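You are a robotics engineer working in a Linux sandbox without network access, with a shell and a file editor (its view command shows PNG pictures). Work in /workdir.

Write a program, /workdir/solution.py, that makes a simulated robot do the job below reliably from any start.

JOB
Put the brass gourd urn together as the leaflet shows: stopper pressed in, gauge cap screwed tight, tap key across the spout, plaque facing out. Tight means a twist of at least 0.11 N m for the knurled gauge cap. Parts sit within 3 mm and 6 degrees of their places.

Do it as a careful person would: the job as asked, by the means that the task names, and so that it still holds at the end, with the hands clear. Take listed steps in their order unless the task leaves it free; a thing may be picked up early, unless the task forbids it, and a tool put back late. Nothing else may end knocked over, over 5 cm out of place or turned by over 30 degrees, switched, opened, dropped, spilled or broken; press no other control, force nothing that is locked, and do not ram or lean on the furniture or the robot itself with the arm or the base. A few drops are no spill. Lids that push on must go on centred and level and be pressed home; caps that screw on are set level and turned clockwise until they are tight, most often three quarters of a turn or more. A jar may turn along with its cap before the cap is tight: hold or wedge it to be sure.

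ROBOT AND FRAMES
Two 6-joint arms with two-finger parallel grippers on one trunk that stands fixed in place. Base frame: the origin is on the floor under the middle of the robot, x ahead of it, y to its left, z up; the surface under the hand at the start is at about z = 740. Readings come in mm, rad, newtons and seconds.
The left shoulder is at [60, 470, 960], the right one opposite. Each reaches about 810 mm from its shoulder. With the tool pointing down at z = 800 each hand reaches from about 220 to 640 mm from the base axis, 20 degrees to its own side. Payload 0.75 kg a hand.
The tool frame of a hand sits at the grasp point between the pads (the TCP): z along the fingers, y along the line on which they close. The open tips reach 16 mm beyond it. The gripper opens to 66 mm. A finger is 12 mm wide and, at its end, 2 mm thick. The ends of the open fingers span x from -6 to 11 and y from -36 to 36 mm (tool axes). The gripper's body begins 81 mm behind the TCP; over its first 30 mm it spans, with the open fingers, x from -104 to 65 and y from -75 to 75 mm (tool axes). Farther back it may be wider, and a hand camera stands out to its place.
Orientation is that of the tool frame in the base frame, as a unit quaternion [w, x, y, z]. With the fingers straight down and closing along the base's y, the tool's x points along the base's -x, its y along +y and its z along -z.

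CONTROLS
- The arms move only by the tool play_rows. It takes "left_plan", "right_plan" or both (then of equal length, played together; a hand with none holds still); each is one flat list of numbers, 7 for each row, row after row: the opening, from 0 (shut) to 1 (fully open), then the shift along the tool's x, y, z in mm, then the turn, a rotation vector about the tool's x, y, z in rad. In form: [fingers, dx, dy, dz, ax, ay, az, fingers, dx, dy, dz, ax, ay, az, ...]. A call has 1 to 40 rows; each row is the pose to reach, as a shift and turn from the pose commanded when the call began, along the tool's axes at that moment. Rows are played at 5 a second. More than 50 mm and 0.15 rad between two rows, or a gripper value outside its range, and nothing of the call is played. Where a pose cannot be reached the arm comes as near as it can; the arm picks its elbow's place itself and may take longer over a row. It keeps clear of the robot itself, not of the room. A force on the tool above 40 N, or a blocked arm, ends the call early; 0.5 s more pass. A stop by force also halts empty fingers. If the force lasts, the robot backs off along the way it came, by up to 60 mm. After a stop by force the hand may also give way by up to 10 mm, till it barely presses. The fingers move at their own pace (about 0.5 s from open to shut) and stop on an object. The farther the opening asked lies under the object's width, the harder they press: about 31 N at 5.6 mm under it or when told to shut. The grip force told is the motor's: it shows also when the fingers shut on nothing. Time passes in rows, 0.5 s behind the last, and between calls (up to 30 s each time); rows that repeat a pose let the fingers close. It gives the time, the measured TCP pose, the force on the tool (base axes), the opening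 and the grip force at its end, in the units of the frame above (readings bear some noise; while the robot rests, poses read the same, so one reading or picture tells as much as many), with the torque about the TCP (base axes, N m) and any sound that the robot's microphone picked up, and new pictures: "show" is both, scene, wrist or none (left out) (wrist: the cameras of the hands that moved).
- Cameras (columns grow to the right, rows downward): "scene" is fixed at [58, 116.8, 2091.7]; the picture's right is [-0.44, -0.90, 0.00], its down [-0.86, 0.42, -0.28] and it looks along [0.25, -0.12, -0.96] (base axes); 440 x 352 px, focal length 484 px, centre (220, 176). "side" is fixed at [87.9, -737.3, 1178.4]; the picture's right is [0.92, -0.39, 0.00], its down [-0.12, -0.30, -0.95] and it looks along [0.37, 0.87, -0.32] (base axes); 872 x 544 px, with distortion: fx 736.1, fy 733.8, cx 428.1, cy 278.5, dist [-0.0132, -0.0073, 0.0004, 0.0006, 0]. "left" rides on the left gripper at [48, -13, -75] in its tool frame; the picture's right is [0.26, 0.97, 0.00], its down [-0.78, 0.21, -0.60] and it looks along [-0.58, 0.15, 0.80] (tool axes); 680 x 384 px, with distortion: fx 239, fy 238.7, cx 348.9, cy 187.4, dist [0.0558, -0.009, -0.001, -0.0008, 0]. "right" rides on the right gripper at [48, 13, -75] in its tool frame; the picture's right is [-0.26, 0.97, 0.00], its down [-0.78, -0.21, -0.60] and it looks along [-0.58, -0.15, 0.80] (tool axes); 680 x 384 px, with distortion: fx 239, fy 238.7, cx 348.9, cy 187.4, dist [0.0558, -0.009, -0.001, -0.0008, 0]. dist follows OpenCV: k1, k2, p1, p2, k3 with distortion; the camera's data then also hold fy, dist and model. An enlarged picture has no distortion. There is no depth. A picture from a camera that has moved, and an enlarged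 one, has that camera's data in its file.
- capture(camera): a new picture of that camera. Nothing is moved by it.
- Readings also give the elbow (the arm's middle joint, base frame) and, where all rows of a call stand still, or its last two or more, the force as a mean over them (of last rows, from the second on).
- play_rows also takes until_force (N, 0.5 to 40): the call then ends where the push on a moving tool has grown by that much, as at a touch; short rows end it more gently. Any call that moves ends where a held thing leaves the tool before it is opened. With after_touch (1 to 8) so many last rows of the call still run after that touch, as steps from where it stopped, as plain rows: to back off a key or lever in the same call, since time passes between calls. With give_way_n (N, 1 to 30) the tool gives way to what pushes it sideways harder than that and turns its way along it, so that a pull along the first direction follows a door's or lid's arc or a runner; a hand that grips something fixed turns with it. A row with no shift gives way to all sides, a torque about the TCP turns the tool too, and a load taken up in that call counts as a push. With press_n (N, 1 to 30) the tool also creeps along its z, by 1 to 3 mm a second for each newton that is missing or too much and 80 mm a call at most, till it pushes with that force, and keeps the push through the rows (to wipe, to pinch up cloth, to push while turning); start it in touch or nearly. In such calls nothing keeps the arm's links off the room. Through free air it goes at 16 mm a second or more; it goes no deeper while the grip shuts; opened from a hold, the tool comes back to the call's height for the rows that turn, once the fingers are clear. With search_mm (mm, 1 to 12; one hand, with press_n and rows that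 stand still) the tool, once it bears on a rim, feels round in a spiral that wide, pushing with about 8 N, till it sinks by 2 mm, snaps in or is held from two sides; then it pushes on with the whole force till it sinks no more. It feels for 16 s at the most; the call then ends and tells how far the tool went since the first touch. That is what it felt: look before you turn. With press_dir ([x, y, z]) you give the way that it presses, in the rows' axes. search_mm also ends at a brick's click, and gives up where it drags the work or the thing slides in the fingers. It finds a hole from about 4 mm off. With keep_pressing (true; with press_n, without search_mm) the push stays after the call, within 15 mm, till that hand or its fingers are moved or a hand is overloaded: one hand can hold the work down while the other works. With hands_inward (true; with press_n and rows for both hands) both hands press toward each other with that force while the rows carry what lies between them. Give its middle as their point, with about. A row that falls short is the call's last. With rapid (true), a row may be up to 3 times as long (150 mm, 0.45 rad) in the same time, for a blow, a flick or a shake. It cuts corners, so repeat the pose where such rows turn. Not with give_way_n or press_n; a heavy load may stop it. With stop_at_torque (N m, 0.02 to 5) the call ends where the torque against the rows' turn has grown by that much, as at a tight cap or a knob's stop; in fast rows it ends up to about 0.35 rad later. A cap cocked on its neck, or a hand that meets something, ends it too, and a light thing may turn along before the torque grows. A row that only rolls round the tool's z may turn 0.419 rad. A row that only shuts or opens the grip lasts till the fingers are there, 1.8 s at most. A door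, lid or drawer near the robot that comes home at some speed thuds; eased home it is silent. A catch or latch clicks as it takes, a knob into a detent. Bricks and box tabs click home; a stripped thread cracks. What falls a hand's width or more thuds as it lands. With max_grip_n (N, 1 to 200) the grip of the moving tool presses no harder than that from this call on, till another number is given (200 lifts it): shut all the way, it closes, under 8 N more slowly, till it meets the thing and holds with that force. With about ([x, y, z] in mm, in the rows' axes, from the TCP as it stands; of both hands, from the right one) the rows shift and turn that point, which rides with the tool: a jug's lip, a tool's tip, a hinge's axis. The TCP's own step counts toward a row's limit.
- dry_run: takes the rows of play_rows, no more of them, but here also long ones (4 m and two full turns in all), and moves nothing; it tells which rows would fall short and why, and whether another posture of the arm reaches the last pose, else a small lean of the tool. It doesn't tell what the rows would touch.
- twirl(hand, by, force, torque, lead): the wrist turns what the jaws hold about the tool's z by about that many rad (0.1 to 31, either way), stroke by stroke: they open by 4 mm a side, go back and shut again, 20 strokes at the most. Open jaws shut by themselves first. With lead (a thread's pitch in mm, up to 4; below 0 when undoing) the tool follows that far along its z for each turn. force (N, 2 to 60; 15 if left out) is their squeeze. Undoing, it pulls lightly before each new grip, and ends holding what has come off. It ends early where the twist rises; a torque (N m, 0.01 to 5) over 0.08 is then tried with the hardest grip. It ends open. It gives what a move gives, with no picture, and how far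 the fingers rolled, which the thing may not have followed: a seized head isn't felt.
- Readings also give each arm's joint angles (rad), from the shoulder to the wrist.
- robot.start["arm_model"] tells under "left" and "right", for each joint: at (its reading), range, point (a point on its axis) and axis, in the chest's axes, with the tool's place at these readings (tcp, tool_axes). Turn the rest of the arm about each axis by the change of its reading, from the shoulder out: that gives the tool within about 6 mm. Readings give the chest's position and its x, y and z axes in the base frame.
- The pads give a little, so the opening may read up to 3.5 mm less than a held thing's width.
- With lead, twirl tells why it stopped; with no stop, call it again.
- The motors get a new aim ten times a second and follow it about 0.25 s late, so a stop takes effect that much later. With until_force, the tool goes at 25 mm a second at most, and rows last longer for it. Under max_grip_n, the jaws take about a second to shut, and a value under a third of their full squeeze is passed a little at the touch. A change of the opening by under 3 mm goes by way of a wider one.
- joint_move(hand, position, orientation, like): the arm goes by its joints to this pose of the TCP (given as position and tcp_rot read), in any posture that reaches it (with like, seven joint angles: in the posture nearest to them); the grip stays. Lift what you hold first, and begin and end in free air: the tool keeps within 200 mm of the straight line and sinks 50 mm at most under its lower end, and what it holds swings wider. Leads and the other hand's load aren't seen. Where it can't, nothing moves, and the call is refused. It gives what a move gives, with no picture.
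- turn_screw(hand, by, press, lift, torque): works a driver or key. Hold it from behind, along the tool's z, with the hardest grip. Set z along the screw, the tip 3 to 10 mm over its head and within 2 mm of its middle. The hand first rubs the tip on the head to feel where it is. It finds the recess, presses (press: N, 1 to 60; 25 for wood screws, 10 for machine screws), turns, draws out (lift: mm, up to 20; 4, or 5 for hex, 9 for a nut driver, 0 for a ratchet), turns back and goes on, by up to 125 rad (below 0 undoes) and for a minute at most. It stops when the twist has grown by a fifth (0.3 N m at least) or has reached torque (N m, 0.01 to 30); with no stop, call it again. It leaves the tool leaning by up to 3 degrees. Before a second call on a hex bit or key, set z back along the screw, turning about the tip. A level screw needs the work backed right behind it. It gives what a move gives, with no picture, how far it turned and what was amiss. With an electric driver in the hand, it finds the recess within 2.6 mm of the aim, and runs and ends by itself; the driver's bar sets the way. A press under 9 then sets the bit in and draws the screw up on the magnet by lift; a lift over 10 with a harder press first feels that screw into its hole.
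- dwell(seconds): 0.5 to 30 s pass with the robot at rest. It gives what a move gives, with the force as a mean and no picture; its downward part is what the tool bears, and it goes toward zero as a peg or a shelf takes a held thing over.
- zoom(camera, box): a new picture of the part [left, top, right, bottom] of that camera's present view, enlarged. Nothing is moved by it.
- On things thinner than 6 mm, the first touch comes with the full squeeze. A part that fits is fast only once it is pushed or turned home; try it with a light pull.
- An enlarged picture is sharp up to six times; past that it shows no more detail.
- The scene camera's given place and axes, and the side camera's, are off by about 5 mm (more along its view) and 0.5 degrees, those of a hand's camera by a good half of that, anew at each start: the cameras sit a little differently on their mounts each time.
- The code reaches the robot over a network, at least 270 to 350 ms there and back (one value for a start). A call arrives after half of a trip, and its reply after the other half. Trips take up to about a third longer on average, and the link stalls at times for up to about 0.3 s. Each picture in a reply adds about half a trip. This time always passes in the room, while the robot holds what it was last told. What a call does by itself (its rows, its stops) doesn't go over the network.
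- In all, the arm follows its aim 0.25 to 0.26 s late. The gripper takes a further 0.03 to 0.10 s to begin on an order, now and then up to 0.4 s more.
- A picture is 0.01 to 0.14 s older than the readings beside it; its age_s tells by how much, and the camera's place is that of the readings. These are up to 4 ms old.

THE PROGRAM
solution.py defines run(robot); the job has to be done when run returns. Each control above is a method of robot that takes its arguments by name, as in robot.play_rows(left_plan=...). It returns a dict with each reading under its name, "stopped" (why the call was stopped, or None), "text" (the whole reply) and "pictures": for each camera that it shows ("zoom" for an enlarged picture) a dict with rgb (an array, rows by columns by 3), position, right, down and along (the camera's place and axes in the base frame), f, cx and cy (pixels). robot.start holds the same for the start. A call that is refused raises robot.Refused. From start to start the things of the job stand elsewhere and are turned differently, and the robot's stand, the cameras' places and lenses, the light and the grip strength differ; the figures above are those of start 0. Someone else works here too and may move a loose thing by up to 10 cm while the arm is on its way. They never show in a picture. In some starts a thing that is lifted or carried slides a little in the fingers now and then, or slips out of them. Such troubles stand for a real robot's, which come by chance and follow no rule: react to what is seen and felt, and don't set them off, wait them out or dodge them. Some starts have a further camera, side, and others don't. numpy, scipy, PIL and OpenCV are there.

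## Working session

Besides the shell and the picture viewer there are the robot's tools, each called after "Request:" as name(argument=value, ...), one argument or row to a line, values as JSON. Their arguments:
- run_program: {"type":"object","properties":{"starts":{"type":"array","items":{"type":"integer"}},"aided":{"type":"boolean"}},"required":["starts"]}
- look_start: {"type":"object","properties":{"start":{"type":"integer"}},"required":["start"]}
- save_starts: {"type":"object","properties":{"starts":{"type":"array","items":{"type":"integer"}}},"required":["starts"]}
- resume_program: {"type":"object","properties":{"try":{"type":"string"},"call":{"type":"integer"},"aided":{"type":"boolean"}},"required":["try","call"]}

Start 0 reads:
t: 0.0
left_position: [337.3, 102.8, 977.9]
left_tcp_rot: [-0.006, 0.001, 1.0, 0.009]
left_ft_force: [-0.8, -0.4, 1.3]
left_moment: [-0.02, 0.01, 0.02]
left_width: 65.9
left_gripper_force: 0.1
left_joint angles: [0.925, 0.382, 0.0, 1.318, 0.0, 1.464, 0.922]
left_elbow: [161.0, 337.0, 1216.0]
right_position: [309.8, -171.0, 1083.1]
right_tcp_rot: [-0.006, -0.002, 1.0, -0.008]
right_ft_force: [-0.5, 0.4, 0.1]
right_moment: [0.0, 0.0, 0.0]
right_width: 65.9
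right_gripper_force: 0.1
right_joint angles: [0.874, 0.122, 0.0, 1.34, 0.0, 1.7, 0.871]
right_elbow: [121.1, -397.0, 1250.8]
chest position: [-0.0, 0.1, 960.0]
chest axes: [[1.0, 0.0004, 0.0], [-0.0004, 1.0, 0.0], [0.0, 0.0, 1.0]]
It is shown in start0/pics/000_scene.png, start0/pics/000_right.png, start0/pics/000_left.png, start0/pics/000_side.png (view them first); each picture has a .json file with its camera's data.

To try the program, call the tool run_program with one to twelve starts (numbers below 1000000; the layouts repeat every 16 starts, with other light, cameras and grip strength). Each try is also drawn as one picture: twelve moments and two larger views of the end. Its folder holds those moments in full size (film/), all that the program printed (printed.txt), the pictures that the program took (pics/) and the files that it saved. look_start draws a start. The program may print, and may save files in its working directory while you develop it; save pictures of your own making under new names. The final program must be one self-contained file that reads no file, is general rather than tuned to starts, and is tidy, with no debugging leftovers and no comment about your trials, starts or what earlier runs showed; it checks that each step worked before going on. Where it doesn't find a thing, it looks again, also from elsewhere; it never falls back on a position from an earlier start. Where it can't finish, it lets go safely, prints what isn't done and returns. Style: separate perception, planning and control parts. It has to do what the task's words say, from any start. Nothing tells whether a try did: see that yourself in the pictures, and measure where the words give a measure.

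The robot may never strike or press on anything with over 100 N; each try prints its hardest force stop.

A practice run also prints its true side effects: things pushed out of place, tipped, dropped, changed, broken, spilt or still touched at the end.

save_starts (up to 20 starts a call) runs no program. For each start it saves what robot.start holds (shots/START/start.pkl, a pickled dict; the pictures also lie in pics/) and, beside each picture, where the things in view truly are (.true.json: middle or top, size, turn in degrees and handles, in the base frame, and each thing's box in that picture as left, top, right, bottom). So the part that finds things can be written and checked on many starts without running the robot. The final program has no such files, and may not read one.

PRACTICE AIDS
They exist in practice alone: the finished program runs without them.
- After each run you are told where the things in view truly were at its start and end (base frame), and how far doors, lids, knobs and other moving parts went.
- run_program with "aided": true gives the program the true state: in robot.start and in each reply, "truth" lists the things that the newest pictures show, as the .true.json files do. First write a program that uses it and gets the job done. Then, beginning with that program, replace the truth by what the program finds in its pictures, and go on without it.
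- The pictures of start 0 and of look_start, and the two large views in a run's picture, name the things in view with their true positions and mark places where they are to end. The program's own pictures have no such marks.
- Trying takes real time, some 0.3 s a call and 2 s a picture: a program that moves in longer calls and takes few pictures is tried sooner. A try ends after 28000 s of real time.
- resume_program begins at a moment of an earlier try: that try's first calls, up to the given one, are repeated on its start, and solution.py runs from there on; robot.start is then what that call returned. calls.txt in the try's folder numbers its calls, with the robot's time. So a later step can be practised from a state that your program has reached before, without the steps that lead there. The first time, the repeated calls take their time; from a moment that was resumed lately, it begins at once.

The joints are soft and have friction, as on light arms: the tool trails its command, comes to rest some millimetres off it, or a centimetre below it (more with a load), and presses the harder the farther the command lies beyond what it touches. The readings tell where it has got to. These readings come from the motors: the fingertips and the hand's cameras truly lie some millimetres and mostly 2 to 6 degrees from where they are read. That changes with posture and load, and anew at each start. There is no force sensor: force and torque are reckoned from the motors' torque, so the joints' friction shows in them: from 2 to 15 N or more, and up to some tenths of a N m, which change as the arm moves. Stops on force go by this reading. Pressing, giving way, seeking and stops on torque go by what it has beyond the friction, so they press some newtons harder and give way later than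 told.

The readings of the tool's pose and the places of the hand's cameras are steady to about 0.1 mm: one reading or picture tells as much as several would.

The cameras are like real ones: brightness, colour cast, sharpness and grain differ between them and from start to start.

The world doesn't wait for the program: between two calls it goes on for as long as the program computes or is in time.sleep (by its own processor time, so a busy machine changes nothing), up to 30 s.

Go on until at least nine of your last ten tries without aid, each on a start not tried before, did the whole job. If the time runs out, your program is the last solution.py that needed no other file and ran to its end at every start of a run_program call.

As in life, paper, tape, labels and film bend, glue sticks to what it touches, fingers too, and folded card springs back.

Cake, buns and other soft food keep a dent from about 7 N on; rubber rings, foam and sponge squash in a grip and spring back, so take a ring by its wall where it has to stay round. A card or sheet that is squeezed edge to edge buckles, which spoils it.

```bash
cd /workdir; ls -laR . | head -50; nproc; free -g; python3 -c "import cv2, scipy, numpy; print(cv2.__version__, scipy.__version__, numpy.__version__)"
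```

```text
.:
total 16
drwxr-xr-x  4 agent agent 4096 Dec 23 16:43 .
drwxr-xr-x 22 root  root  4096 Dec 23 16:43 ..
drwxr-xr-x  2 agent agent 4096 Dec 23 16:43 pics
drwxr-xr-x  3 agent agent 4096 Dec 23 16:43 start0

./pics:
total 8
drwxr-xr-x 2 agent agent 4096 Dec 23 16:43 .
drwxr-xr-x 4 agent agent 4096 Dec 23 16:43 ..

./start0:
total 12
drwxr-xr-x 3 agent agent 4096 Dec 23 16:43 .
drwxr-xr-x 4 agent agent 4096 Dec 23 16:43 ..
drwxr-xr-x 2 agent agent 4096 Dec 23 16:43 pics

./start0/pics:
total 1532
drwxr-xr-x 2 agent agent   4096 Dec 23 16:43 .
drwxr-xr-x 3 agent agent   4096 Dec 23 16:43 ..
-rw-r--r-- 1 agent agent    268 Jan  1  1970 000_left.json
-rw-r--r-- 1 agent agent 406645 Jan  1  1970 000_left.png
-rw-r--r-- 1 agent agent    276 Jan  1  1970 000_right.json
-rw-r--r-- 1 agent agent 305302 Jan  1  1970 000_right.png
-rw-r--r-- 1 agent agent    196 Jan  1  1970 000_scene.json
-rw-r--r-- 1 agent agent 249439 Jan  1  1970 000_scene.png
-rw-r--r-- 1 agent agent    274 Jan  1  1970 000_side.json
-rw-r--r-- 1 agent agent 577021 Jan  1  1970 000_side.png
2
               total        used        free      shared  buff/cache   available
Mem:               3           0           3           0           0           3
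Swap:              0           0           0
4.12.0 1.16.1 2.3.5
```

View /workdir/start0/pics/000_scene.png

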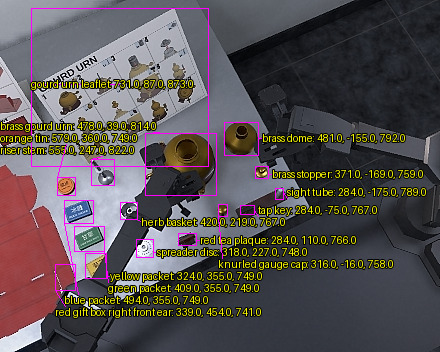

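View /workdir/start0/pics/000_side.png

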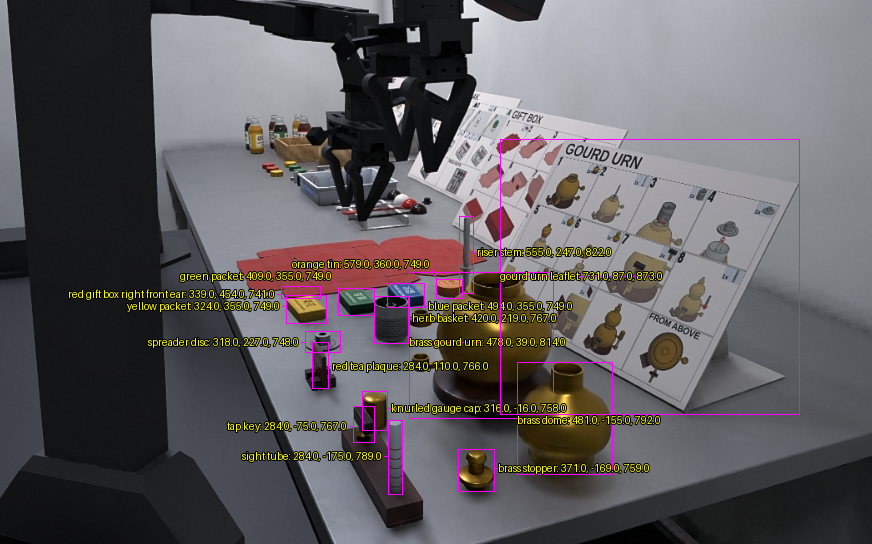

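View /workdir/start0/pics/000_left.png

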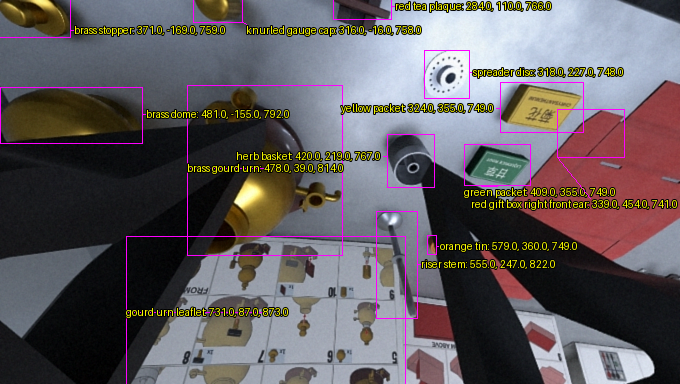

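View /workdir/start0/pics/000_right.png

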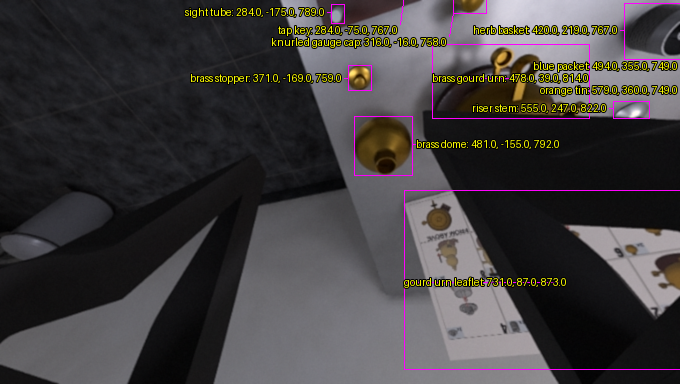

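Request:
save_starts(
  starts=[0,1,2,3,4,5,6,7,8,9,10,11,12,13,14,15],
)

```text
shots/0: start.pkl, pics/000_scene.true.json, pics/000_right.true.json, pics/000_left.true.json, pics/000_side.true.json
shots/1: start.pkl, pics/000_scene.true.json, pics/000_right.true.json, pics/000_left.true.json, pics/000_side.true.json
shots/2: start.pkl, pics/000_scene.true.json, pics/000_right.true.json, pics/000_left.true.json, pics/000_side.true.json
shots/3: start.pkl, pics/000_scene.true.json, pics/000_right.true.json, pics/000_left.true.json, pics/000_side.true.json
shots/4: start.pkl, pics/000_scene.true.json, pics/000_right.true.json, pics/000_left.true.json, pics/000_side.true.json
shots/5: start.pkl, pics/000_scene.true.json, pics/000_right.true.json, pics/000_left.true.json, pics/000_side.true.json
shots/6: start.pkl, pics/000_scene.true.json, pics/000_right.true.json, pics/000_left.true.json, pics/000_side.true.json
shots/7: start.pkl, pics/000_scene.true.json, pics/000_right.true.json, pics/000_left.true.json, pics/000_side.true.json
shots/8: start.pkl, pics/000_scene.true.json, pics/000_right.true.json, pics/000_left.true.json, pics/000_side.true.json
shots/9: start.pkl, pics/000_scene.true.json, pics/000_right.true.json, pics/000_left.true.json, pics/000_side.true.json
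shots/10: start.pkl, pics/000_scene.true.json, pics/000_right.true.json, pics/000_left.true.json, pics/000_side.true.json
shots/11: start.pkl, pics/000_scene.true.json, pics/000_right.true.json, pics/000_left.true.json, pics/000_side.true.json
shots/12: start.pkl, pics/000_scene.true.json, pics/000_right.true.json, pics/000_left.true.json, pics/000_side.true.json
shots/13: start.pkl, pics/000_scene.true.json, pics/000_right.true.json, pics/000_left.true.json, pics/000_side.true.json
shots/14: start.pkl, pics/000_scene.true.json, pics/000_right.true.json, pics/000_left.true.json, pics/000_side.true.json
shots/15: start.pkl, pics/000_scene.true.json, pics/000_right.true.json, pics/000_left.true.json, pics/000_side.true.json
```

```bash
cd /workdir; cat start0/pics/*.json; cat > solution.py <<'EOF'
import pickle
def run(robot):
    print({k:(v if k!='pictures' else list(v)) for k,v in robot.start.items()})
    for box in ([520,130,810,420],[540,140,680,260],[660,160,810,290],[520,200,660,330],[620,230,770,350],[520,280,660,400],[620,300,760,420],[300,280,620,540],[400,260,560,420],[290,300,420,420],[330,380,470,540],[450,350,620,500]):
        r=robot.zoom(camera='side',box=box)
    for box in ([30,5,215,170],[140,125,225,200],[80,150,290,280]):
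        r=robot.zoom(camera='scene',box=box)
    print(r['text'])
    print(dir(robot))
EOF
```

```text
{"position": [289.7, 88.4, 1052.3], "right": [-0.2549, 0.9668, 0.02], "down": [0.7826, 0.194, 0.5914], "along": [0.568, 0.1664, -0.806], "f": 239.0, "cx": 348.9, "cy": 187.4, "fy": 238.7, "dist": [0.0558, -0.009, -0.001, -0.0008, 0], "model": "radial", "age_s": 0.035}{"position": [263.2, -157.8, 1158.0], "right": [0.2517, 0.9677, -0.0192], "down": [0.7836, -0.192, 0.5908], "along": [0.5681, -0.1638, -0.8066], "f": 239.0, "cx": 348.9, "cy": 187.4, "fy": 238.7, "dist": [0.0558, -0.009, -0.001, -0.0008, 0], "model": "radial", "age_s": 0.031}{"position": [58.0, 116.8, 2091.7], "right": [-0.4377, -0.8991, 0.0], "down": [-0.8632, 0.4202, -0.2798], "along": [0.2515, -0.1225, -0.9601], "f": 483.6, "cx": 220.0, "cy": 176.0, "age_s": 0.082}{"position": [87.9, -737.3, 1178.4], "right": [0.9225, -0.386, 0.0], "down": [-0.1245, -0.2976, -0.9465], "along": [0.3654, 0.8732, -0.3226], "f": 736.1, "cx": 428.1, "cy": 278.5, "fy": 733.8, "dist": [-0.0132, -0.0073, 0.0004, 0.0006, 0], "model": "radial", "age_s": 0.065}
```

Request:
run_program(
  starts=[0],
  aided=true,
)

```text
start 0: the program ran to its end; ended at 8 s after 15 calls; force stops 0; side effects: none; picture: runs/002_start0/film.png
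truly, at the start (base frame, mm): brass gourd urn middle [478.0, 39.0, 814.0], turned 176.0 degrees; riser stem middle [555.0, 247.0, 822.0], turned 122.0 degrees; herb basket middle [420.0, 219.0, 767.0], turned 10.0 degrees; spreader disc middle [318.0, 227.0, 748.0], turned 139.0 degrees; brass dome middle [481.0, -155.0, 792.0], turned -34.0 degrees; tap key middle [284.0, -75.0, 767.0], turned -90.0 degrees; sight tube middle [284.0, -175.0, 789.0], turned 90.0 degrees; red tea plaque middle [284.0, 110.0, 766.0], turned -90.0 degrees; brass stopper middle [371.0, -169.0, 759.0], turned 67.0 degrees; knurled gauge cap middle [316.0, -16.0, 758.0], turned 158.0 degrees; yellow packet middle [324.0, 355.0, 749.0], turned -86.0 degrees; green packet middle [409.0, 355.0, 749.0], turned -90.0 degrees; blue packet middle [494.0, 355.0, 749.0], turned -94.0 degrees; gourd urn leaflet middle [731.0, 87.0, 873.0], turned -82.0 degrees; orange tin middle [579.0, 360.0, 749.0], turned -90.0 degrees; red gift box right front ear middle [339.0, 454.0, 741.0], turned to -0.0 degrees (shut 90.0, open 0.0)
truly, at the end (base frame, mm): brass gourd urn middle [478.0, 39.0, 814.0], turned 176.0 degrees; riser stem middle [555.0, 247.0, 822.0], turned 122.0 degrees; herb basket middle [420.0, 219.0, 767.0], turned 10.0 degrees; spreader disc middle [318.0, 227.0, 748.0], turned 139.0 degrees; brass dome middle [481.0, -155.0, 792.0], turned -34.0 degrees; tap key middle [284.0, -75.0, 767.0], turned -90.0 degrees; sight tube middle [284.0, -175.0, 789.0], turned 90.0 degrees; red tea plaque middle [284.0, 110.0, 766.0], turned -90.0 degrees; brass stopper middle [371.0, -169.0, 759.0], turned 67.0 degrees; knurled gauge cap middle [316.0, -16.0, 758.0], turned 158.0 degrees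; yellow packet middle [324.0, 355.0, 749.0], turned -86.0 degrees; green packet middle [409.0, 355.0, 749.0], turned -90.0 degrees; blue packet middle [494.0, 355.0, 749.0], turned -94.0 degrees; gourd urn leaflet middle [731.0, 87.0, 873.0], turned -82.0 degrees; orange tin middle [579.0, 360.0, 749.0], turned -90.0 degrees; red gift box right front ear middle [339.0, 454.0, 741.0], turned to -0.0 degrees (shut 90.0, open 0.0)
truly, parts that move: red gift box right front ear turns from 90 (shut) to 0 (open) degrees: -0 at the start, -0 to -0 on the way, -0 at the end
3.0, 265.0], 'yaw': -82.0, 'tilt': 0, 'foot_top_z': [740.0, 1005.0]}, {'name': 'orange tin', 'centre': [579.0, 360.0, 749.0], 'size': [50.0, 50.0, 18.0], 'yaw': -90.0, 'tilt': 0, 'foot_top_z': [740.0, 758.0]}, {'name': 'red gift box right front ear', 'centre': [339.0, 454.0, 741.0], 'handles': [[316.0, 458.0, 741.0]], 'moves': 'turns', 'axis': [0.0, 1.0, 0.0], 'pivot': [368.0, 453.0, 741.0], 'now': -0.0, 'shut_open': [90.0, 0.0]}], 'pictures': ['scene', 'right', 'left', 'side'], 'arm_model': {'left': {'at': [0.92468, 0.3824, 0.0, 1.31703, -0.00017, 1.46451, 0.92171], 'range': [[-3.05433, 3.05433], [-1.81514, 1.22173], [0.0, 0.0], [0.03491, 3.10669], [-3.05433, 3.05433], [-1.8326, 2.19911], [-3.05433, 3.05433]], 'point': [[60.0, 470.0, -48.0], [60.0, 470.0, 0.0], [60.0, 470.0, 0.0], [160.7, 336.5, 256.1], [280.1, 178.1, 230.5], [339.8, 98.9, 217.6], [338.4, 100.8, 112.9]], 'axis': [[0.0, 0.0, -1.0], [0.7985, 0.602, 0.0], [0.0, 0.0, 0.0], [0.7985, 0.602, 0.0], [-0.5971, 0.7919, 0.1283], [0.7985, 0.602, 0.0003], [0.0133, -0.018, 0.9998]], 'slides': [False, False, False, False, False, False, False], 'tcp': [337.2, 102.5, 17.9], 'tool_axes': [[-0.9999, 0.0022, 0.0125], [0.0024, 0.9998, 0.018], [-0.0125, 0.018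, -0.9998]]}, 'right': {'at': [0.87493, 0.122, 0.0, 1.34076, -0.00017, 1.69995, 0.87127], 'range': [[-3.05433, 3.05433], [-1.81514, 1.22173], [0.0, 0.0], [0.03491, 3.10669], [-3.05433, 3.05433], [-1.8326, 2.19911], [-3.05433, 3.05433]], 'point': [[60.0, -470.0, -48.1], [60.0, -470.0, 0.0], [60.0, -470.0, 0.0], [121.3, -396.6, 290.5], [248.7, -244.0, 312.1], [312.5, -167.7, 322.9], [311.1, -169.4, 218.1]], 'axis': [[0.0, 0.0, 1.0], [-0.7675, 0.641, 0.0], [0.0, 0.0, 0.0], [-0.7675, 0.641, 0.0], [0.6373, 0.7631, 0.1078], [-0.7675, 0.641, -0.0002], [-0.0134, -0.0164, -0.9998]], 'slides': [False, False, False, False, False, False, False], 'tcp': [309.9, -171.0, 123.2], 'tool_axes': [[-0.9999, -0.0028, 0.0127], [-0.003, 0.9999, -0.0164], [-0.0126, -0.0164, -0.9998]]}}}
2.10 times; it has an f, cx and cy of its own
['Refused', '__class__', '__delattr__', '__dict__', '__dir__', '__doc__', '__eq__', '__firstlineno__', '__format__', '__ge__', '__getattr__', '__getattribute__', '__getstate__', '__gt__', '__hash__', '__init__', '__init_subclass__', '__le__', '__lt__', '__module__', '__ne__', '__new__', '__reduce__', '__reduce_ex__', '__repr__', '__setattr__', '__sizeof__', '__static_attributes__', '__str__', '__subclasshook__', '__weakref__', '_answer', '_n', 'start']
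```

```bash
cd /workdir; ls -R runs | head -80; cat runs/002_start0/printed.txt | head -c 7000; echo; cat shots/0/pics/000_side.true.json
```

```text
runs:
002_start0

runs/002_start0:
calls.txt
film
film.png
pics
printed.txt
solution.py

runs/002_start0/film:
00_0s.png
01_0s.png
02_0s.png
03_5s.png
04_5s.png
05_5s.png
06_5s.png
07_5s.png
08_5s.png
09_8s.png
10_8s.png
11_8s.png

runs/002_start0/pics:
000_left.json
000_left.png
000_right.json
000_right.png
000_scene.json
000_scene.png
000_side.json
000_side.png
001_zoom.json
001_zoom.png
002_zoom.json
002_zoom.png
003_zoom.json
003_zoom.png
004_zoom.json
004_zoom.png
005_zoom.json
005_zoom.png
006_zoom.json
006_zoom.png
007_zoom.json
007_zoom.png
008_zoom.json
008_zoom.png
009_zoom.json
009_zoom.png
010_zoom.json
010_zoom.png
012_zoom.json
012_zoom.png
013_zoom.json
013_zoom.png
014_zoom.json
014_zoom.png
015_zoom.json
015_zoom.png
016_zoom.json
016_zoom.png
{'stopped': None, 'text': 't: 0.0\nleft_position: [337.3, 102.8, 977.9]\nleft_tcp_rot: [-0.006, 0.001, 1.0, 0.009]\nleft_ft_force: [-0.8, -0.4, 1.3]\nleft_moment: [-0.02, 0.01, 0.02]\nleft_width: 65.9\nleft_gripper_force: 0.1\nleft_joint angles: [0.925, 0.382, 0.0, 1.318, 0.0, 1.464, 0.922]\nleft_elbow: [161.0, 337.0, 1216.0]\nright_position: [309.8, -171.0, 1083.1]\nright_tcp_rot: [-0.006, -0.002, 1.0, -0.008]\nright_ft_force: [-0.5, 0.4, 0.1]\nright_moment: [0.0, 0.0, 0.0]\nright_width: 65.9\nright_gripper_force: 0.1\nright_joint angles: [0.874, 0.122, 0.0, 1.34, 0.0, 1.7, 0.871]\nright_elbow: [121.1, -397.0, 1250.8]\nchest position: [-0.0, 0.1, 960.0]\nchest axes: [[1.0, 0.0004, 0.0], [-0.0004, 1.0, 0.0], [0.0, 0.0, 1.0]]', 't': 0.0, 'left_position': [337.3, 102.8, 977.9], 'left_tcp_rot': [-0.006, 0.001, 1.0, 0.009], 'left_ft_force': [-0.8, -0.4, 1.3], 'left_moment':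 [-0.02, 0.01, 0.02], 'left_width': 65.9, 'left_gripper_force': 0.1, 'left_joint angles': [0.925, 0.382, 0.0, 1.318, 0.0, 1.464, 0.922], 'left_elbow': [161.0, 337.0, 1216.0], 'right_position': [309.8, -171.0, 1083.1], 'right_tcp_rot': [-0.006, -0.002, 1.0, -0.008], 'right_ft_force': [-0.5, 0.4, 0.1], 'right_moment': [0.0, 0.0, 0.0], 'right_width': 65.9, 'right_gripper_force': 0.1, 'right_joint angles': [0.874, 0.122, 0.0, 1.34, 0.0, 1.7, 0.871], 'right_elbow': [121.1, -397.0, 1250.8], 'chest position': [-0.0, 0.1, 960.0], 'chest axes': [[1.0, 0.0004, 0.0], [-0.0004, 1.0, 0.0], [0.0, 0.0, 1.0]], 'truth': [{'name': 'brass gourd urn', 'centre': [478.0, 39.0, 814.0], 'size': [207.0, 209.0, 148.0], 'yaw': 176.0, 'tilt': 0, 'foot_top_z': [740.0, 888.0]}, {'name': 'riser stem', 'centre': [555.0, 247.0, 822.0], 'size': [46.0, 46.0, 165.0], 'yaw': 122.0, 'tilt': 0, 'foot_top_z': [740.0, 905.0]}, {'name': 'herb basket', 'centre': [420.0, 219.0, 767.0], 'size': [50.0, 50.0, 55.0], 'yaw': 10.0, 'tilt': 0, 'foot_top_z': [740.0, 795.0]}, {'name': 'spreader disc', 'centre': [318.0, 227.0, 748.0], 'size': [50.0, 50.0, 17.0], 'yaw': 139.0, 'tilt': 0, 'foot_top_z': [740.0, 757.0]}, {'name': 'brass dome', 'centre': [481.0, -155.0, 792.0], 'size': [98.0, 96.0, 104.0], 'yaw': -34.0, 'tilt': 0, 'foot_top_z': [740.0, 844.0]}, {'name': 'tap key', 'centre': [284.0, -75.0, 767.0], 'size': [40.0, 14.0, 47.0], 'yaw': -90.0, 'tilt': 0, 'foot_top_z': [744.0, 791.0]}, {'name': 'sight tube', 'centre': [284.0, -175.0, 789.0], 'size': [12.0, 12.0, 90.0], 'yaw': 90.0, 'tilt': 0, 'foot_top_z': [744.0, 834.0]}, {'name': 'red tea plaque', 'centre': [284.0, 110.0, 766.0], 'size': [50.0, 6.0, 44.0], 'yaw': -90.0, 'tilt': 0, 'foot_top_z': [744.0, 788.0]}, {'name': 'brass stopper', 'centre': [371.0, -169.0, 759.0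], 'size': [36.0, 36.0, 39.0], 'yaw': 67.0, 'tilt': 0, 'foot_top_z': [740.0, 779.0]}, {'name': 'knurled gauge cap', 'centre': [316.0, -16.0, 758.0], 'size': [27.0, 26.0, 37.0], 'yaw': 158.0, 'tilt': 0, 'foot_top_z': [740.0, 777.0]}, {'name': 'yellow packet', 'centre': [324.0, 355.0, 749.0], 'size': [70.0, 44.0, 18.0], 'yaw': -86.0, 'tilt': 0, 'foot_top_z': [740.0, 758.0]}, {'name': 'green packet', 'centre': [409.0, 355.0, 749.0], 'size': [70.0, 44.0, 18.0], 'yaw': -90.0, 'tilt': 0, 'foot_top_z': [740.0, 758.0]}, {'name': 'blue packet', 'centre': [494.0, 355.0, 749.0], 'size': [70.0, 44.0, 18.0], 'yaw': -94.0, 'tilt': 0, 'foot_top_z': [740.0, 758.0]}, {'name': 'gourd urn leaflet', 'centre': [731.0, 87.0, 873.0], 'size': [420.0, 193.0, 265.0], 'yaw': -82.0, 'tilt': 0, 'foot_top_z': [740.0, 1005.0]}, {'name': 'orange tin', 'centre': [579.0, 360.0, 749.0], 'size': [50.0, 50.0, 18.0], 'yaw': -90.0, 'tilt': 0, 'foot_top_z': [740.0, 758.0]}, {'name': 'red gift box right front ear', 'centre': [339.0, 454.0, 741.0], 'handles': [[316.0, 458.0, 741.0]], 'moves': 'turns', 'axis': [0.0, 1.0, 0.0], 'pivot': [368.0, 453.0, 741.0], 'now': -0.0, 'shut_open': [90.0, 0.0]}], 'pictures': ['scene', 'right', 'left', 'side'], 'arm_model': {'left': {'at': [0.92468, 0.3824, 0.0, 1.31703, -0.00017, 1.46451, 0.92171], 'range': [[-3.05433, 3.05433], [-1.81514, 1.22173], [0.0, 0.0], [0.03491, 3.10669], [-3.05433, 3.05433], [-1.8326, 2.19911], [-3.05433, 3.05433]], 'point': [[60.0, 470.0, -48.0], [60.0, 470.0, 0.0], [60.0, 470.0, 0.0], [160.7, 336.5, 256.1], [280.1, 178.1, 230.5], [339.8, 98.9, 217.6], [338.4, 100.8, 112.9]], 'axis': [[0.0, 0.0, -1.0], [0.7985, 0.602, 0.0], [0.0, 0.0, 0.0], [0.7985, 0.602, 0.0], [-0.5971, 0.7919, 0.1283], [0.7985, 0.602, 0.0003], [0.0133, -0.018, 0.9998]], 'slides':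 [False, False, False, False, False, False, False], 'tcp': [337.2, 102.5, 17.9], 'tool_axes': [[-0.9999, 0.0022, 0.0125], [0.0024, 0.9998, 0.018], [-0.0125, 0.018, -0.9998]]}, 'right': {'at': [0.87493, 0.122, 0.0, 1.34076, -0.00017, 1.69995, 0.87127], 'range': [[-3.05433, 3.05433], [-1.81514, 1.22173], [0.0, 0.0], [0.03491, 3.10669], [-3.05433, 3.05433], [-1.8326, 2.19911], [-3.05433, 3.05433]], 'point': [[60.0, -470.0, -48.1], [60.0, -470.0, 0.0], [60.0, -470.0, 0.0], [121.3, -396.6, 290.5], [248.7, -244.0, 312.1], [312.5, -167.7, 322.9], [311.1, -169.4, 218.1]], 'axis': [[0.0, 0.0, 1.0], [-0.7675, 0.641, 0.0], [0.0, 0.0, 0.0], [-0.7675, 0.641, 0.0], [0.6373, 0.7631, 0.1078], [-0.7675, 0.641, -0.0002], [-0.0134, -0.0164, -0.9998]], 'slides': [False, False, False, False, False, False, False], 'tcp': [309.9, -171.0, 123.2], 'tool_axes': [[-0.9999, -0.0028, 0.0127], [-0.003, 0.9999, -0.0164], [-0.0126, -0.0164, -0.9998]]}}}
2.10 times; it has an f, cx and cy of its own
['Refused', '__class__', '__delattr__', '__dict__', '__dir__', '__doc__', '__eq__', '__firstlineno__', '__format__', '__ge__', '__getattr__', '__getattribute__', '__getstate__', '__gt__', '__hash__', '__init__', '__init_subclass__', '__le__', '__lt__', '__module__', '__ne__', '__new__', '__reduce__', '__reduce_ex__', '__repr__', '__setattr__', '__sizeof__', '__static_attributes__', '__str__', '__subclasshook__', '__weakref__', '_answer', '_n', 'start']

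{"time_s": 0.0, "things": [{"name": "brass gourd urn", "centre": [478.0, 39.0, 814.0], "size": [207.0, 209.0, 148.0], "yaw": 176.0, "tilt": 0, "foot_top_z": [740.0, 888.0], "box": [409, 272, 553, 418]}, {"name": "riser stem", "centre": [555.0, 247.0, 822.0], "size": [46.0, 46.0, 165.0], "yaw": 122.0, "tilt": 0, "foot_top_z": [740.0, 905.0], "box": [459, 216, 473, 293]}, {"name": "herb basket", "centre": [420.0, 219.0, 767.0], "size": [50.0, 50.0, 55.0], "yaw": 10.0, "tilt": 0, "foot_top_z": [740.0, 795.0], "box": [374, 296, 408, 343]}, {"name": "spreader disc", "centre": [318.0, 227.0, 748.0], "size": [50.0, 50.0, 17.0], "yaw": 139.0, "tilt": 0, "foot_top_z": [740.0, 757.0], "box": [305, 331, 340, 352]}, {"name": "brass dome", "centre": [481.0, -155.0, 792.0], "size": [98.0, 96.0, 104.0], "yaw": -34.0, "tilt": 0, "foot_top_z": [740.0, 844.0], "box": [517, 362, 612, 474]}, {"name": "tap key", "centre": [284.0, -75.0, 767.0], "size": [40.0, 14.0, 47.0], "yaw": -90.0, "tilt": 0, "foot_top_z": [744.0, 791.0], "box": [353, 406, 374, 442]}, {"name": "sight tube", "centre": [284.0, -175.0, 789.0], "size": [12.0, 12.0, 90.0], "yaw": 90.0, "tilt": 0, "foot_top_z": [744.0, 834.0], "box": [388, 420, 402, 494]}, {"name": "red tea plaque", "centre": [284.0, 110.0, 766.0], "size": [50.0, 6.0, 44.0], "yaw": -90.0, "tilt": 0, "foot_top_z": [744.0, 788.0], "box": [312, 342, 328, 388]}, {"name": "brass stopper", "centre": [371.0, -169.0, 759.0], "size": [36.0, 36.0, 39.0], "yaw": 67.0, "tilt": 0, "foot_top_z": [740.0, 779.0], "box": [458, 449, 494, 491]}, {"name": "knurled gauge cap", "centre": [316.0, -16.0, 758.0], "size": [27.0, 26.0, 37.0], "yaw": 158.0, "tilt": 0, "foot_top_z": [740.0, 777.0], "box": [362, 391, 387, 430]}, {"name": "yellow packet", "centre": [324.0, 355.0, 749.0], "size":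 [70.0, 44.0, 18.0], "yaw": -86.0, "tilt": 0, "foot_top_z": [740.0, 758.0], "box": [286, 295, 326, 323]}, {"name": "green packet", "centre": [409.0, 355.0, 749.0], "size": [70.0, 44.0, 18.0], "yaw": -90.0, "tilt": 0, "foot_top_z": [740.0, 758.0], "box": [338, 288, 374, 315]}, {"name": "blue packet", "centre": [494.0, 355.0, 749.0], "size": [70.0, 44.0, 18.0], "yaw": -94.0, "tilt": 0, "foot_top_z": [740.0, 758.0], "box": [387, 283, 424, 307]}, {"name": "gourd urn leaflet", "centre": [731.0, 87.0, 873.0], "size": [420.0, 193.0, 265.0], "yaw": -82.0, "tilt": 0, "foot_top_z": [740.0, 1005.0], "box": [500, 139, 799, 414]}, {"name": "orange tin", "centre": [579.0, 360.0, 749.0], "size": [50.0, 50.0, 18.0], "yaw": -90.0, "tilt": 0, "foot_top_z": [740.0, 758.0], "box": [436, 279, 462, 298]}, {"name": "red gift box right front ear", "centre": [339.0, 454.0, 741.0], "handles": [[316.0, 458.0, 741.0]], "moves": "turns", "axis": [0.0, 1.0, 0.0], "pivot": [368.0, 453.0, 741.0], "now": -0.0, "shut_open": [90.0, 0.0], "box": [281, 286, 320, 298]}]}
```

View /workdir/runs/002_start0/pics/001_zoom.png

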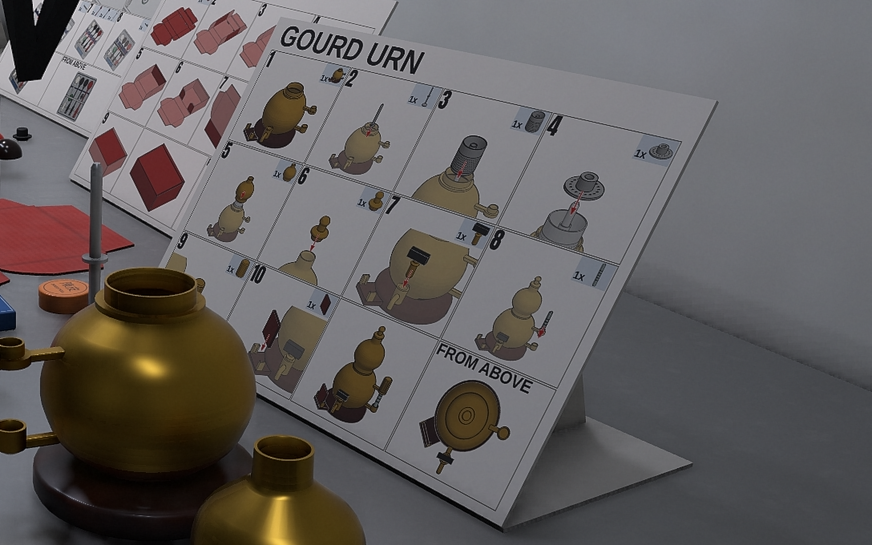

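View /workdir/runs/002_start0/pics/008_zoom.png

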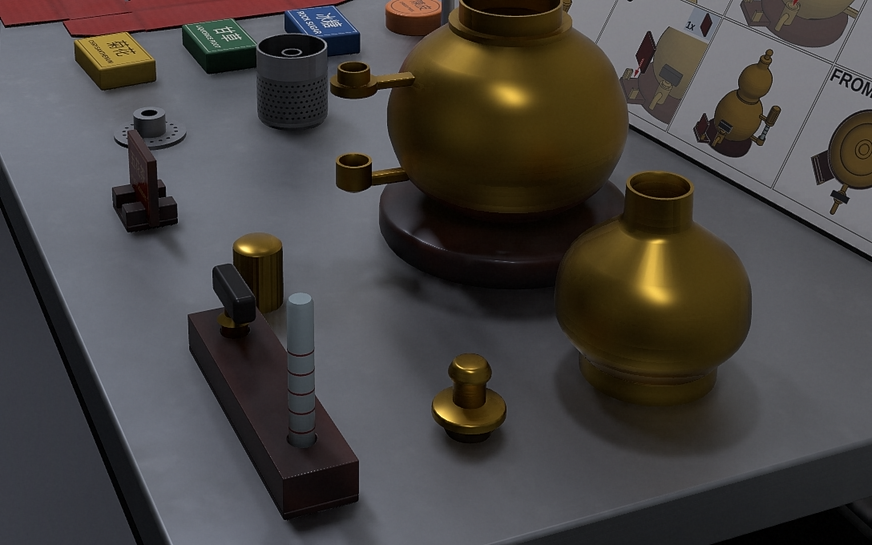

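View /workdir/runs/002_start0/pics/014_zoom.png

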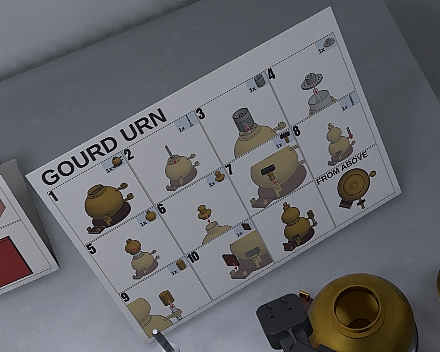

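```bash
cd /workdir; cat > summ.py <<'EOF'
import json,glob,pickle,numpy as np
from PIL import Image
names=['brass gourd urn','riser stem','herb basket','spreader disc','brass dome','brass stopper','tap key','sight tube','knurled gauge cap','red tea plaque','gourd urn leaflet']
for s in range(16):
    T={}
    for f in glob.glob(f'shots/{s}/pics/*.true.json'):
        for t in json.load(open(f))['things']: T[t['name']]=t
    st=pickle.load(open(f'shots/{s}/start.pkl','rb'))
    print(s,list(st['pictures']),st['left_position'],st['right_position'],st['chest position'], st['chest axes'][0], st['pictures']['scene']['position'], st['pictures']['scene']['f'])
    print('   ',' | '.join(f"{n.split()[-1]} {T[n]['centre'][0]:.0f},{T[n]['centre'][1]:.0f},{T[n]['foot_top_z'][0]:.0f} y{T[n]['yaw']:.0f}" if n in T else n+' ??' for n in names))
    print('   ',[T[n]['size'] for n in names if n in T][:10] if s<3 else '', [n for n in T if n not in names])
ims=[Image.open(f'shots/{s}/pics/000_scene.png') for s in range(16)]
W,H=ims[0].size
M=Image.new('RGB',(W*4,H*4))
for i,im in enumerate(ims): M.paste(im,((i%4)*W,(i//4)*H))
M.save('/tmp/m.png')
EOF
python3 summ.py
```

```text
0 ['scene', 'right', 'left', 'side'] [337.3, 102.8, 977.9] [309.8, -171.0, 1083.1] [-0.0, 0.1, 960.0] [1.0, 0.0004, 0.0] [  58.   116.8 2091.7] 483.6
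    urn 478,39,740 y176 | stem 555,247,740 y122 | basket 420,219,740 y10 | disc 318,227,740 y139 | dome 481,-155,740 y-34 | stopper 371,-169,740 y67 | key 284,-75,744 y-90 | tube 284,-175,744 y90 | cap 316,-16,740 y158 | plaque 284,110,744 y-90 | leaflet 731,87,740 y-82
    [[207.0, 209.0, 148.0], [46.0, 46.0, 165.0], [50.0, 50.0, 55.0], [50.0, 50.0, 17.0], [98.0, 96.0, 104.0], [36.0, 36.0, 39.0], [40.0, 14.0, 47.0], [12.0, 12.0, 90.0], [27.0, 26.0, 37.0], [50.0, 6.0, 44.0]] ['yellow packet', 'green packet', 'blue packet', 'orange tin', 'red gift box right front ear']
1 ['scene', 'right', 'left', 'side'] [276.6, 85.6, 1050.5] [308.7, -172.9, 1087.8] [0.0, -0.0, 960.2] [1.0, 0.0, 0.0] [ 625.3  158.1 1709.2] 355.6
    urn 519,11,740 y0 | stem 394,199,740 y70 | basket 593,170,740 y-38 | disc 308,134,740 y-61 | dome 544,-189,740 y31 | stopper 375,-31,740 y-172 | key 334,-125,744 y-90 | tube 334,-225,744 y90 | cap 437,-207,740 y135 | plaque 334,60,744 y-90 | gourd urn leaflet ??
    [[207.0, 209.0, 148.0], [46.0, 46.0, 165.0], [50.0, 50.0, 55.0], [50.0, 50.0, 17.0], [98.0, 96.0, 104.0], [36.0, 36.0, 39.0], [40.0, 14.0, 47.0], [12.0, 12.0, 90.0], [27.0, 26.0, 37.0], [50.0, 6.0, 44.0]] ['yellow packet', 'green packet']
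2 ['scene', 'right', 'left', 'side'] [336.1, 107.5, 977.9] [268.0, -106.9, 1068.3] [0.0, -0.2, 960.0] [1.0, 0.0, 0.0] [ 429.7 -160.  1778.4] 385.9
    urn 469,20,740 y-63 | stem 564,232,740 y3 | basket 462,226,740 y177 | disc 351,220,740 y112 | dome 446,-210,740 y112 | stopper 277,-14,740 y-156 | key 284,-125,744 y-90 | tube 284,-225,744 y90 | cap 350,-164,740 y-78 | plaque 284,60,744 y-90 | gourd urn leaflet ??
    [[207.0, 209.0, 148.0], [46.0, 46.0, 165.0], [50.0, 50.0, 55.0], [50.0, 50.0, 17.0], [98.0, 96.0, 104.0], [36.0, 36.0, 39.0], [40.0, 14.0, 47.0], [12.0, 12.0, 90.0], [27.0, 26.0, 37.0], [50.0, 6.0, 44.0]] ['yellow packet', 'green packet', 'blue packet', 'red gift box right front ear', 'orange tin', 'red gift box right side']
3 ['scene', 'right', 'left', 'side'] [346.5, 67.6, 1024.6] [383.0, -386.9, 995.8] [0.0, 0.1, 960.0] [1.0, 0.0, 0.0] [ 220.3 -145.5 1769.6] 319.1
    urn 430,-72,740 y-93 | stem 584,-139,740 y1 | basket 462,102,740 y-178 | disc 349,115,740 y-101 | dome 544,-258,740 y94 | stopper 433,-220,740 y-111 | key 284,-175,744 y-90 | tube 284,-275,744 y90 | cap 270,-101,740 y-78 | plaque 284,10,744 y-90 | gourd urn leaflet ??
     ['yellow packet', 'green packet', 'blue packet', 'red gift box right front ear', 'orange tin', 'red gift box right side']
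4 ['scene', 'right', 'left', 'side'] [332.0, 121.6, 1003.4] [296.2, -193.9, 1099.8] [0.0, 0.0, 960.0] [1.0, 0.0, 0.0] [ -27.5  251.9 2031.5] 483.6
    urn 436,19,740 y-90 | stem 462,178,740 y3 | basket 561,230,740 y95 | disc 336,189,740 y-150 | dome 583,-169,740 y76 | stopper 429,-194,740 y-31 | key 284,-75,744 y-90 | tube 284,-175,744 y90 | cap 626,10,740 y-47 | plaque 284,110,744 y-90 | gourd urn leaflet ??
     ['yellow packet', 'green packet', 'blue packet', 'red gift box right front ear', 'orange tin', 'red gift box right side']
5 ['scene', 'right', 'left', 'side'] [339.9, 95.9, 978.0] [327.5, -259.7, 1079.0] [0.1, 0.1, 959.9] [1.0, 0.0, 0.0] [ 179.6 -230.4 2110.6] 453.1
    urn 500,-28,740 y-84 | stem 624,221,740 y118 | basket 462,140,740 y146 | disc 345,182,740 y-67 | dome 581,-217,740 y178 | stopper 464,-235,740 y148 | key 334,-125,744 y-90 | tube 334,-225,744 y90 | cap 333,-15,740 y30 | plaque 334,60,744 y-90 | gourd urn leaflet ??
     ['yellow packet', 'green packet', 'blue packet', 'red gift box right front ear', 'red gift box right side', 'orange tin']
6 ['scene', 'right', 'left', 'side'] [376.6, 179.5, 1000.0] [309.8, -170.8, 1078.9] [-0.0, 0.1, 960.0] [1.0, 0.0004, 0.0] [ 315.7  256.  1738.8] 369.9
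    urn 482,36,740 y-74 | stem 539,246,740 y163 | basket 450,274,740 y-3 | disc 347,257,740 y178 | dome 614,-176,740 y166 | stopper 492,-139,740 y32 | key 334,-75,744 y-90 | tube 334,-175,744 y90 | cap 463,-213,740 y138 | plaque 334,110,744 y-90 | gourd urn leaflet ??
     ['yellow packet', 'green packet', 'blue packet', 'red gift box right front ear', 'red gift box right side', 'orange tin']
7 ['scene', 'right', 'left', 'side'] [341.7, 89.8, 1015.4] [338.1, -246.1, 1100.2] [0.0, -0.0, 960.0] [1.0, 0.0004, 0.0] [ 266.7   23.1 1764. ] 378.4
    urn 526,-9,740 y-96 | stem 573,168,740 y-2 | basket 462,191,740 y-115 | disc 324,-17,740 y169 | dome 603,-209,740 y119 | stopper 424,-182,740 y65 | key 334,-125,744 y-90 | tube 334,-225,744 y90 | cap 405,-242,740 y-121 | plaque 334,60,744 y-90 | gourd urn leaflet ??
     ['yellow packet', 'green packet', 'blue packet', 'red gift box right front ear', 'red gift box right side', 'orange tin']
8 ['scene', 'right', 'left', 'side'] [350.5, 38.8, 972.0] [382.2, -302.9, 1056.5] [0.0, 0.0, 959.8] [1.0, 0.0, 0.0] [ 239.6   27.  2145.8] 483.6
    urn 438,-30,740 y-81 | stem 538,186,740 y-116 | basket 454,144,740 y-102 | disc 352,189,740 y34 | dome 527,-231,740 y90 | stopper 426,-233,740 y-50 | key 284,-125,744 y-90 | tube 284,-225,744 y90 | cap 358,-192,740 y-170 | plaque 284,60,744 y-90 | gourd urn leaflet ??
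     ['yellow packet', 'green packet', 'blue packet', 'orange tin', 'red gift box right front ear', 'red gift box right side']
9 ['scene', 'right', 'left', 'side'] [338.0, 246.0, 1092.3] [347.1, -56.1, 977.4] [0.0, -0.0, 960.0] [1.0, 0.0, 0.0] [  37.1 -152.2 2036.5] 483.6
    urn 520,113,740 y-172 | stem 612,298,740 y108 | basket 486,293,740 y7 | disc 386,367,740 y164 | dome 524,-76,740 y-171 | stopper 345,90,740 y77 | key 334,25,744 y-90 | tube 334,-75,744 y90 | cap 286,111,740 y106 | plaque 334,210,744 y-90 | gourd urn leaflet ??
     ['yellow packet', 'green packet']
10 ['scene', 'right', 'left', 'side'] [286.8, 32.4, 1039.8] [451.9, -382.1, 1002.7] [-0.1, -0.2, 960.1] [1.0, 0.0, 0.0] [ 199.  -331.2 1733.7] 374.3
    urn 436,-81,740 y-90 | stem 506,81,740 y-78 | basket 405,71,740 y14 | disc 306,98,740 y-73 | dome 433,-266,740 y-69 | stopper 600,-123,740 y-40 | key 284,-175,744 y-90 | tube 284,-275,744 y90 | cap 337,-314,740 y-140 | plaque 284,10,744 y-90 | leaflet 770,-116,740 y-94
     ['yellow packet', 'green packet', 'blue packet', 'red gift box right front ear']
11 ['scene', 'right', 'left', 'side'] [339.4, 97.2, 1030.0] [320.5, -149.4, 1054.6] [-0.2, 0.1, 960.0] [1.0, 0.0, 0.0] [ 199.7  148.  1755.7] 396.0
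    urn 465,18,740 y180 | stem 554,221,740 y-26 | basket 469,226,740 y52 | disc 375,218,740 y120 | dome 570,-162,740 y-85 | stopper 437,-125,740 y74 | key 284,-75,744 y-90 | tube 284,-175,744 y90 | cap 356,-184,740 y-146 | plaque 284,110,744 y-90 | gourd urn leaflet ??
     ['yellow packet', 'green packet', 'blue packet']
12 ['scene', 'right', 'left', 'side'] [273.2, 96.9, 1065.5] [270.8, -102.2, 1076.9] [0.1, 0.1, 959.9] [1.0, 0.0, 0.0] [ 453.5  186.  1794.7] 372.3
    urn 487,113,740 y-87 | stem 547,314,740 y-135 | basket 322,83,740 y-102 | disc 457,287,740 y33 | dome 590,-100,740 y85 | stopper 451,-105,740 y-2 | key 334,-25,744 y-90 | tube 334,-125,744 y90 | cap 402,-42,740 y-4 | plaque 334,160,744 y-90 | gourd urn leaflet ??
     []
13 ['scene', 'right', 'left', 'side'] [266.2, 114.2, 1062.8] [374.7, -183.1, 994.8] [-0.1, 0.1, 960.0] [1.0, 0.0, 0.0] [  60.8  134.4 2080.7] 483.6
    urn 428,3,740 y-93 | stem 326,193,740 y-138 | basket 464,164,740 y155 | disc 421,265,740 y-71 | dome 480,-179,740 y-180 | stopper 592,-42,740 y-72 | key 284,-75,744 y-90 | tube 284,-175,744 y90 | cap 384,-205,740 y-45 | plaque 284,110,744 y-90 | gourd urn leaflet ??
     ['yellow packet', 'green packet']
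14 ['scene', 'right', 'left', 'side'] [341.2, 91.0, 1013.8] [264.3, -117.1, 1085.3] [0.1, 0.1, 960.1] [1.0, 0.0, 0.0] [ 117.   266.2 1694.7] 394.6
    urn 467,37,740 y91 | stem 437,254,740 y-90 | basket 512,209,740 y108 | disc 311,180,740 y10 | dome 550,-165,740 y174 | stopper 446,-192,740 y169 | key 284,-75,744 y-90 | tube 284,-175,744 y90 | cap 347,-133,740 y-31 | plaque 284,110,744 y-90 | leaflet 723,60,740 y-88
     ['yellow packet', 'green packet', 'blue packet']
15 ['scene', 'right', 'left', 'side'] [383.5, 164.4, 978.0] [268.7, -106.6, 1069.9] [0.2, -0.1, 960.0] [1.0, 0.0004, 0.0] [ 256.2  157.8 1745.6] 397.5
    urn 500,66,740 y-91 | stem 546,273,740 y7 | basket 468,253,740 y36 | disc 381,264,740 y-85 | dome 579,-111,740 y94 | stopper 398,-99,740 y148 | key 334,-25,744 y-90 | tube 334,-125,744 y90 | cap 396,-157,740 y74 | plaque 334,160,744 y-90 | gourd urn leaflet ??
     ['yellow packet', 'green packet', 'blue packet', 'red gift box right front ear', 'orange tin', 'red gift box right side']
```

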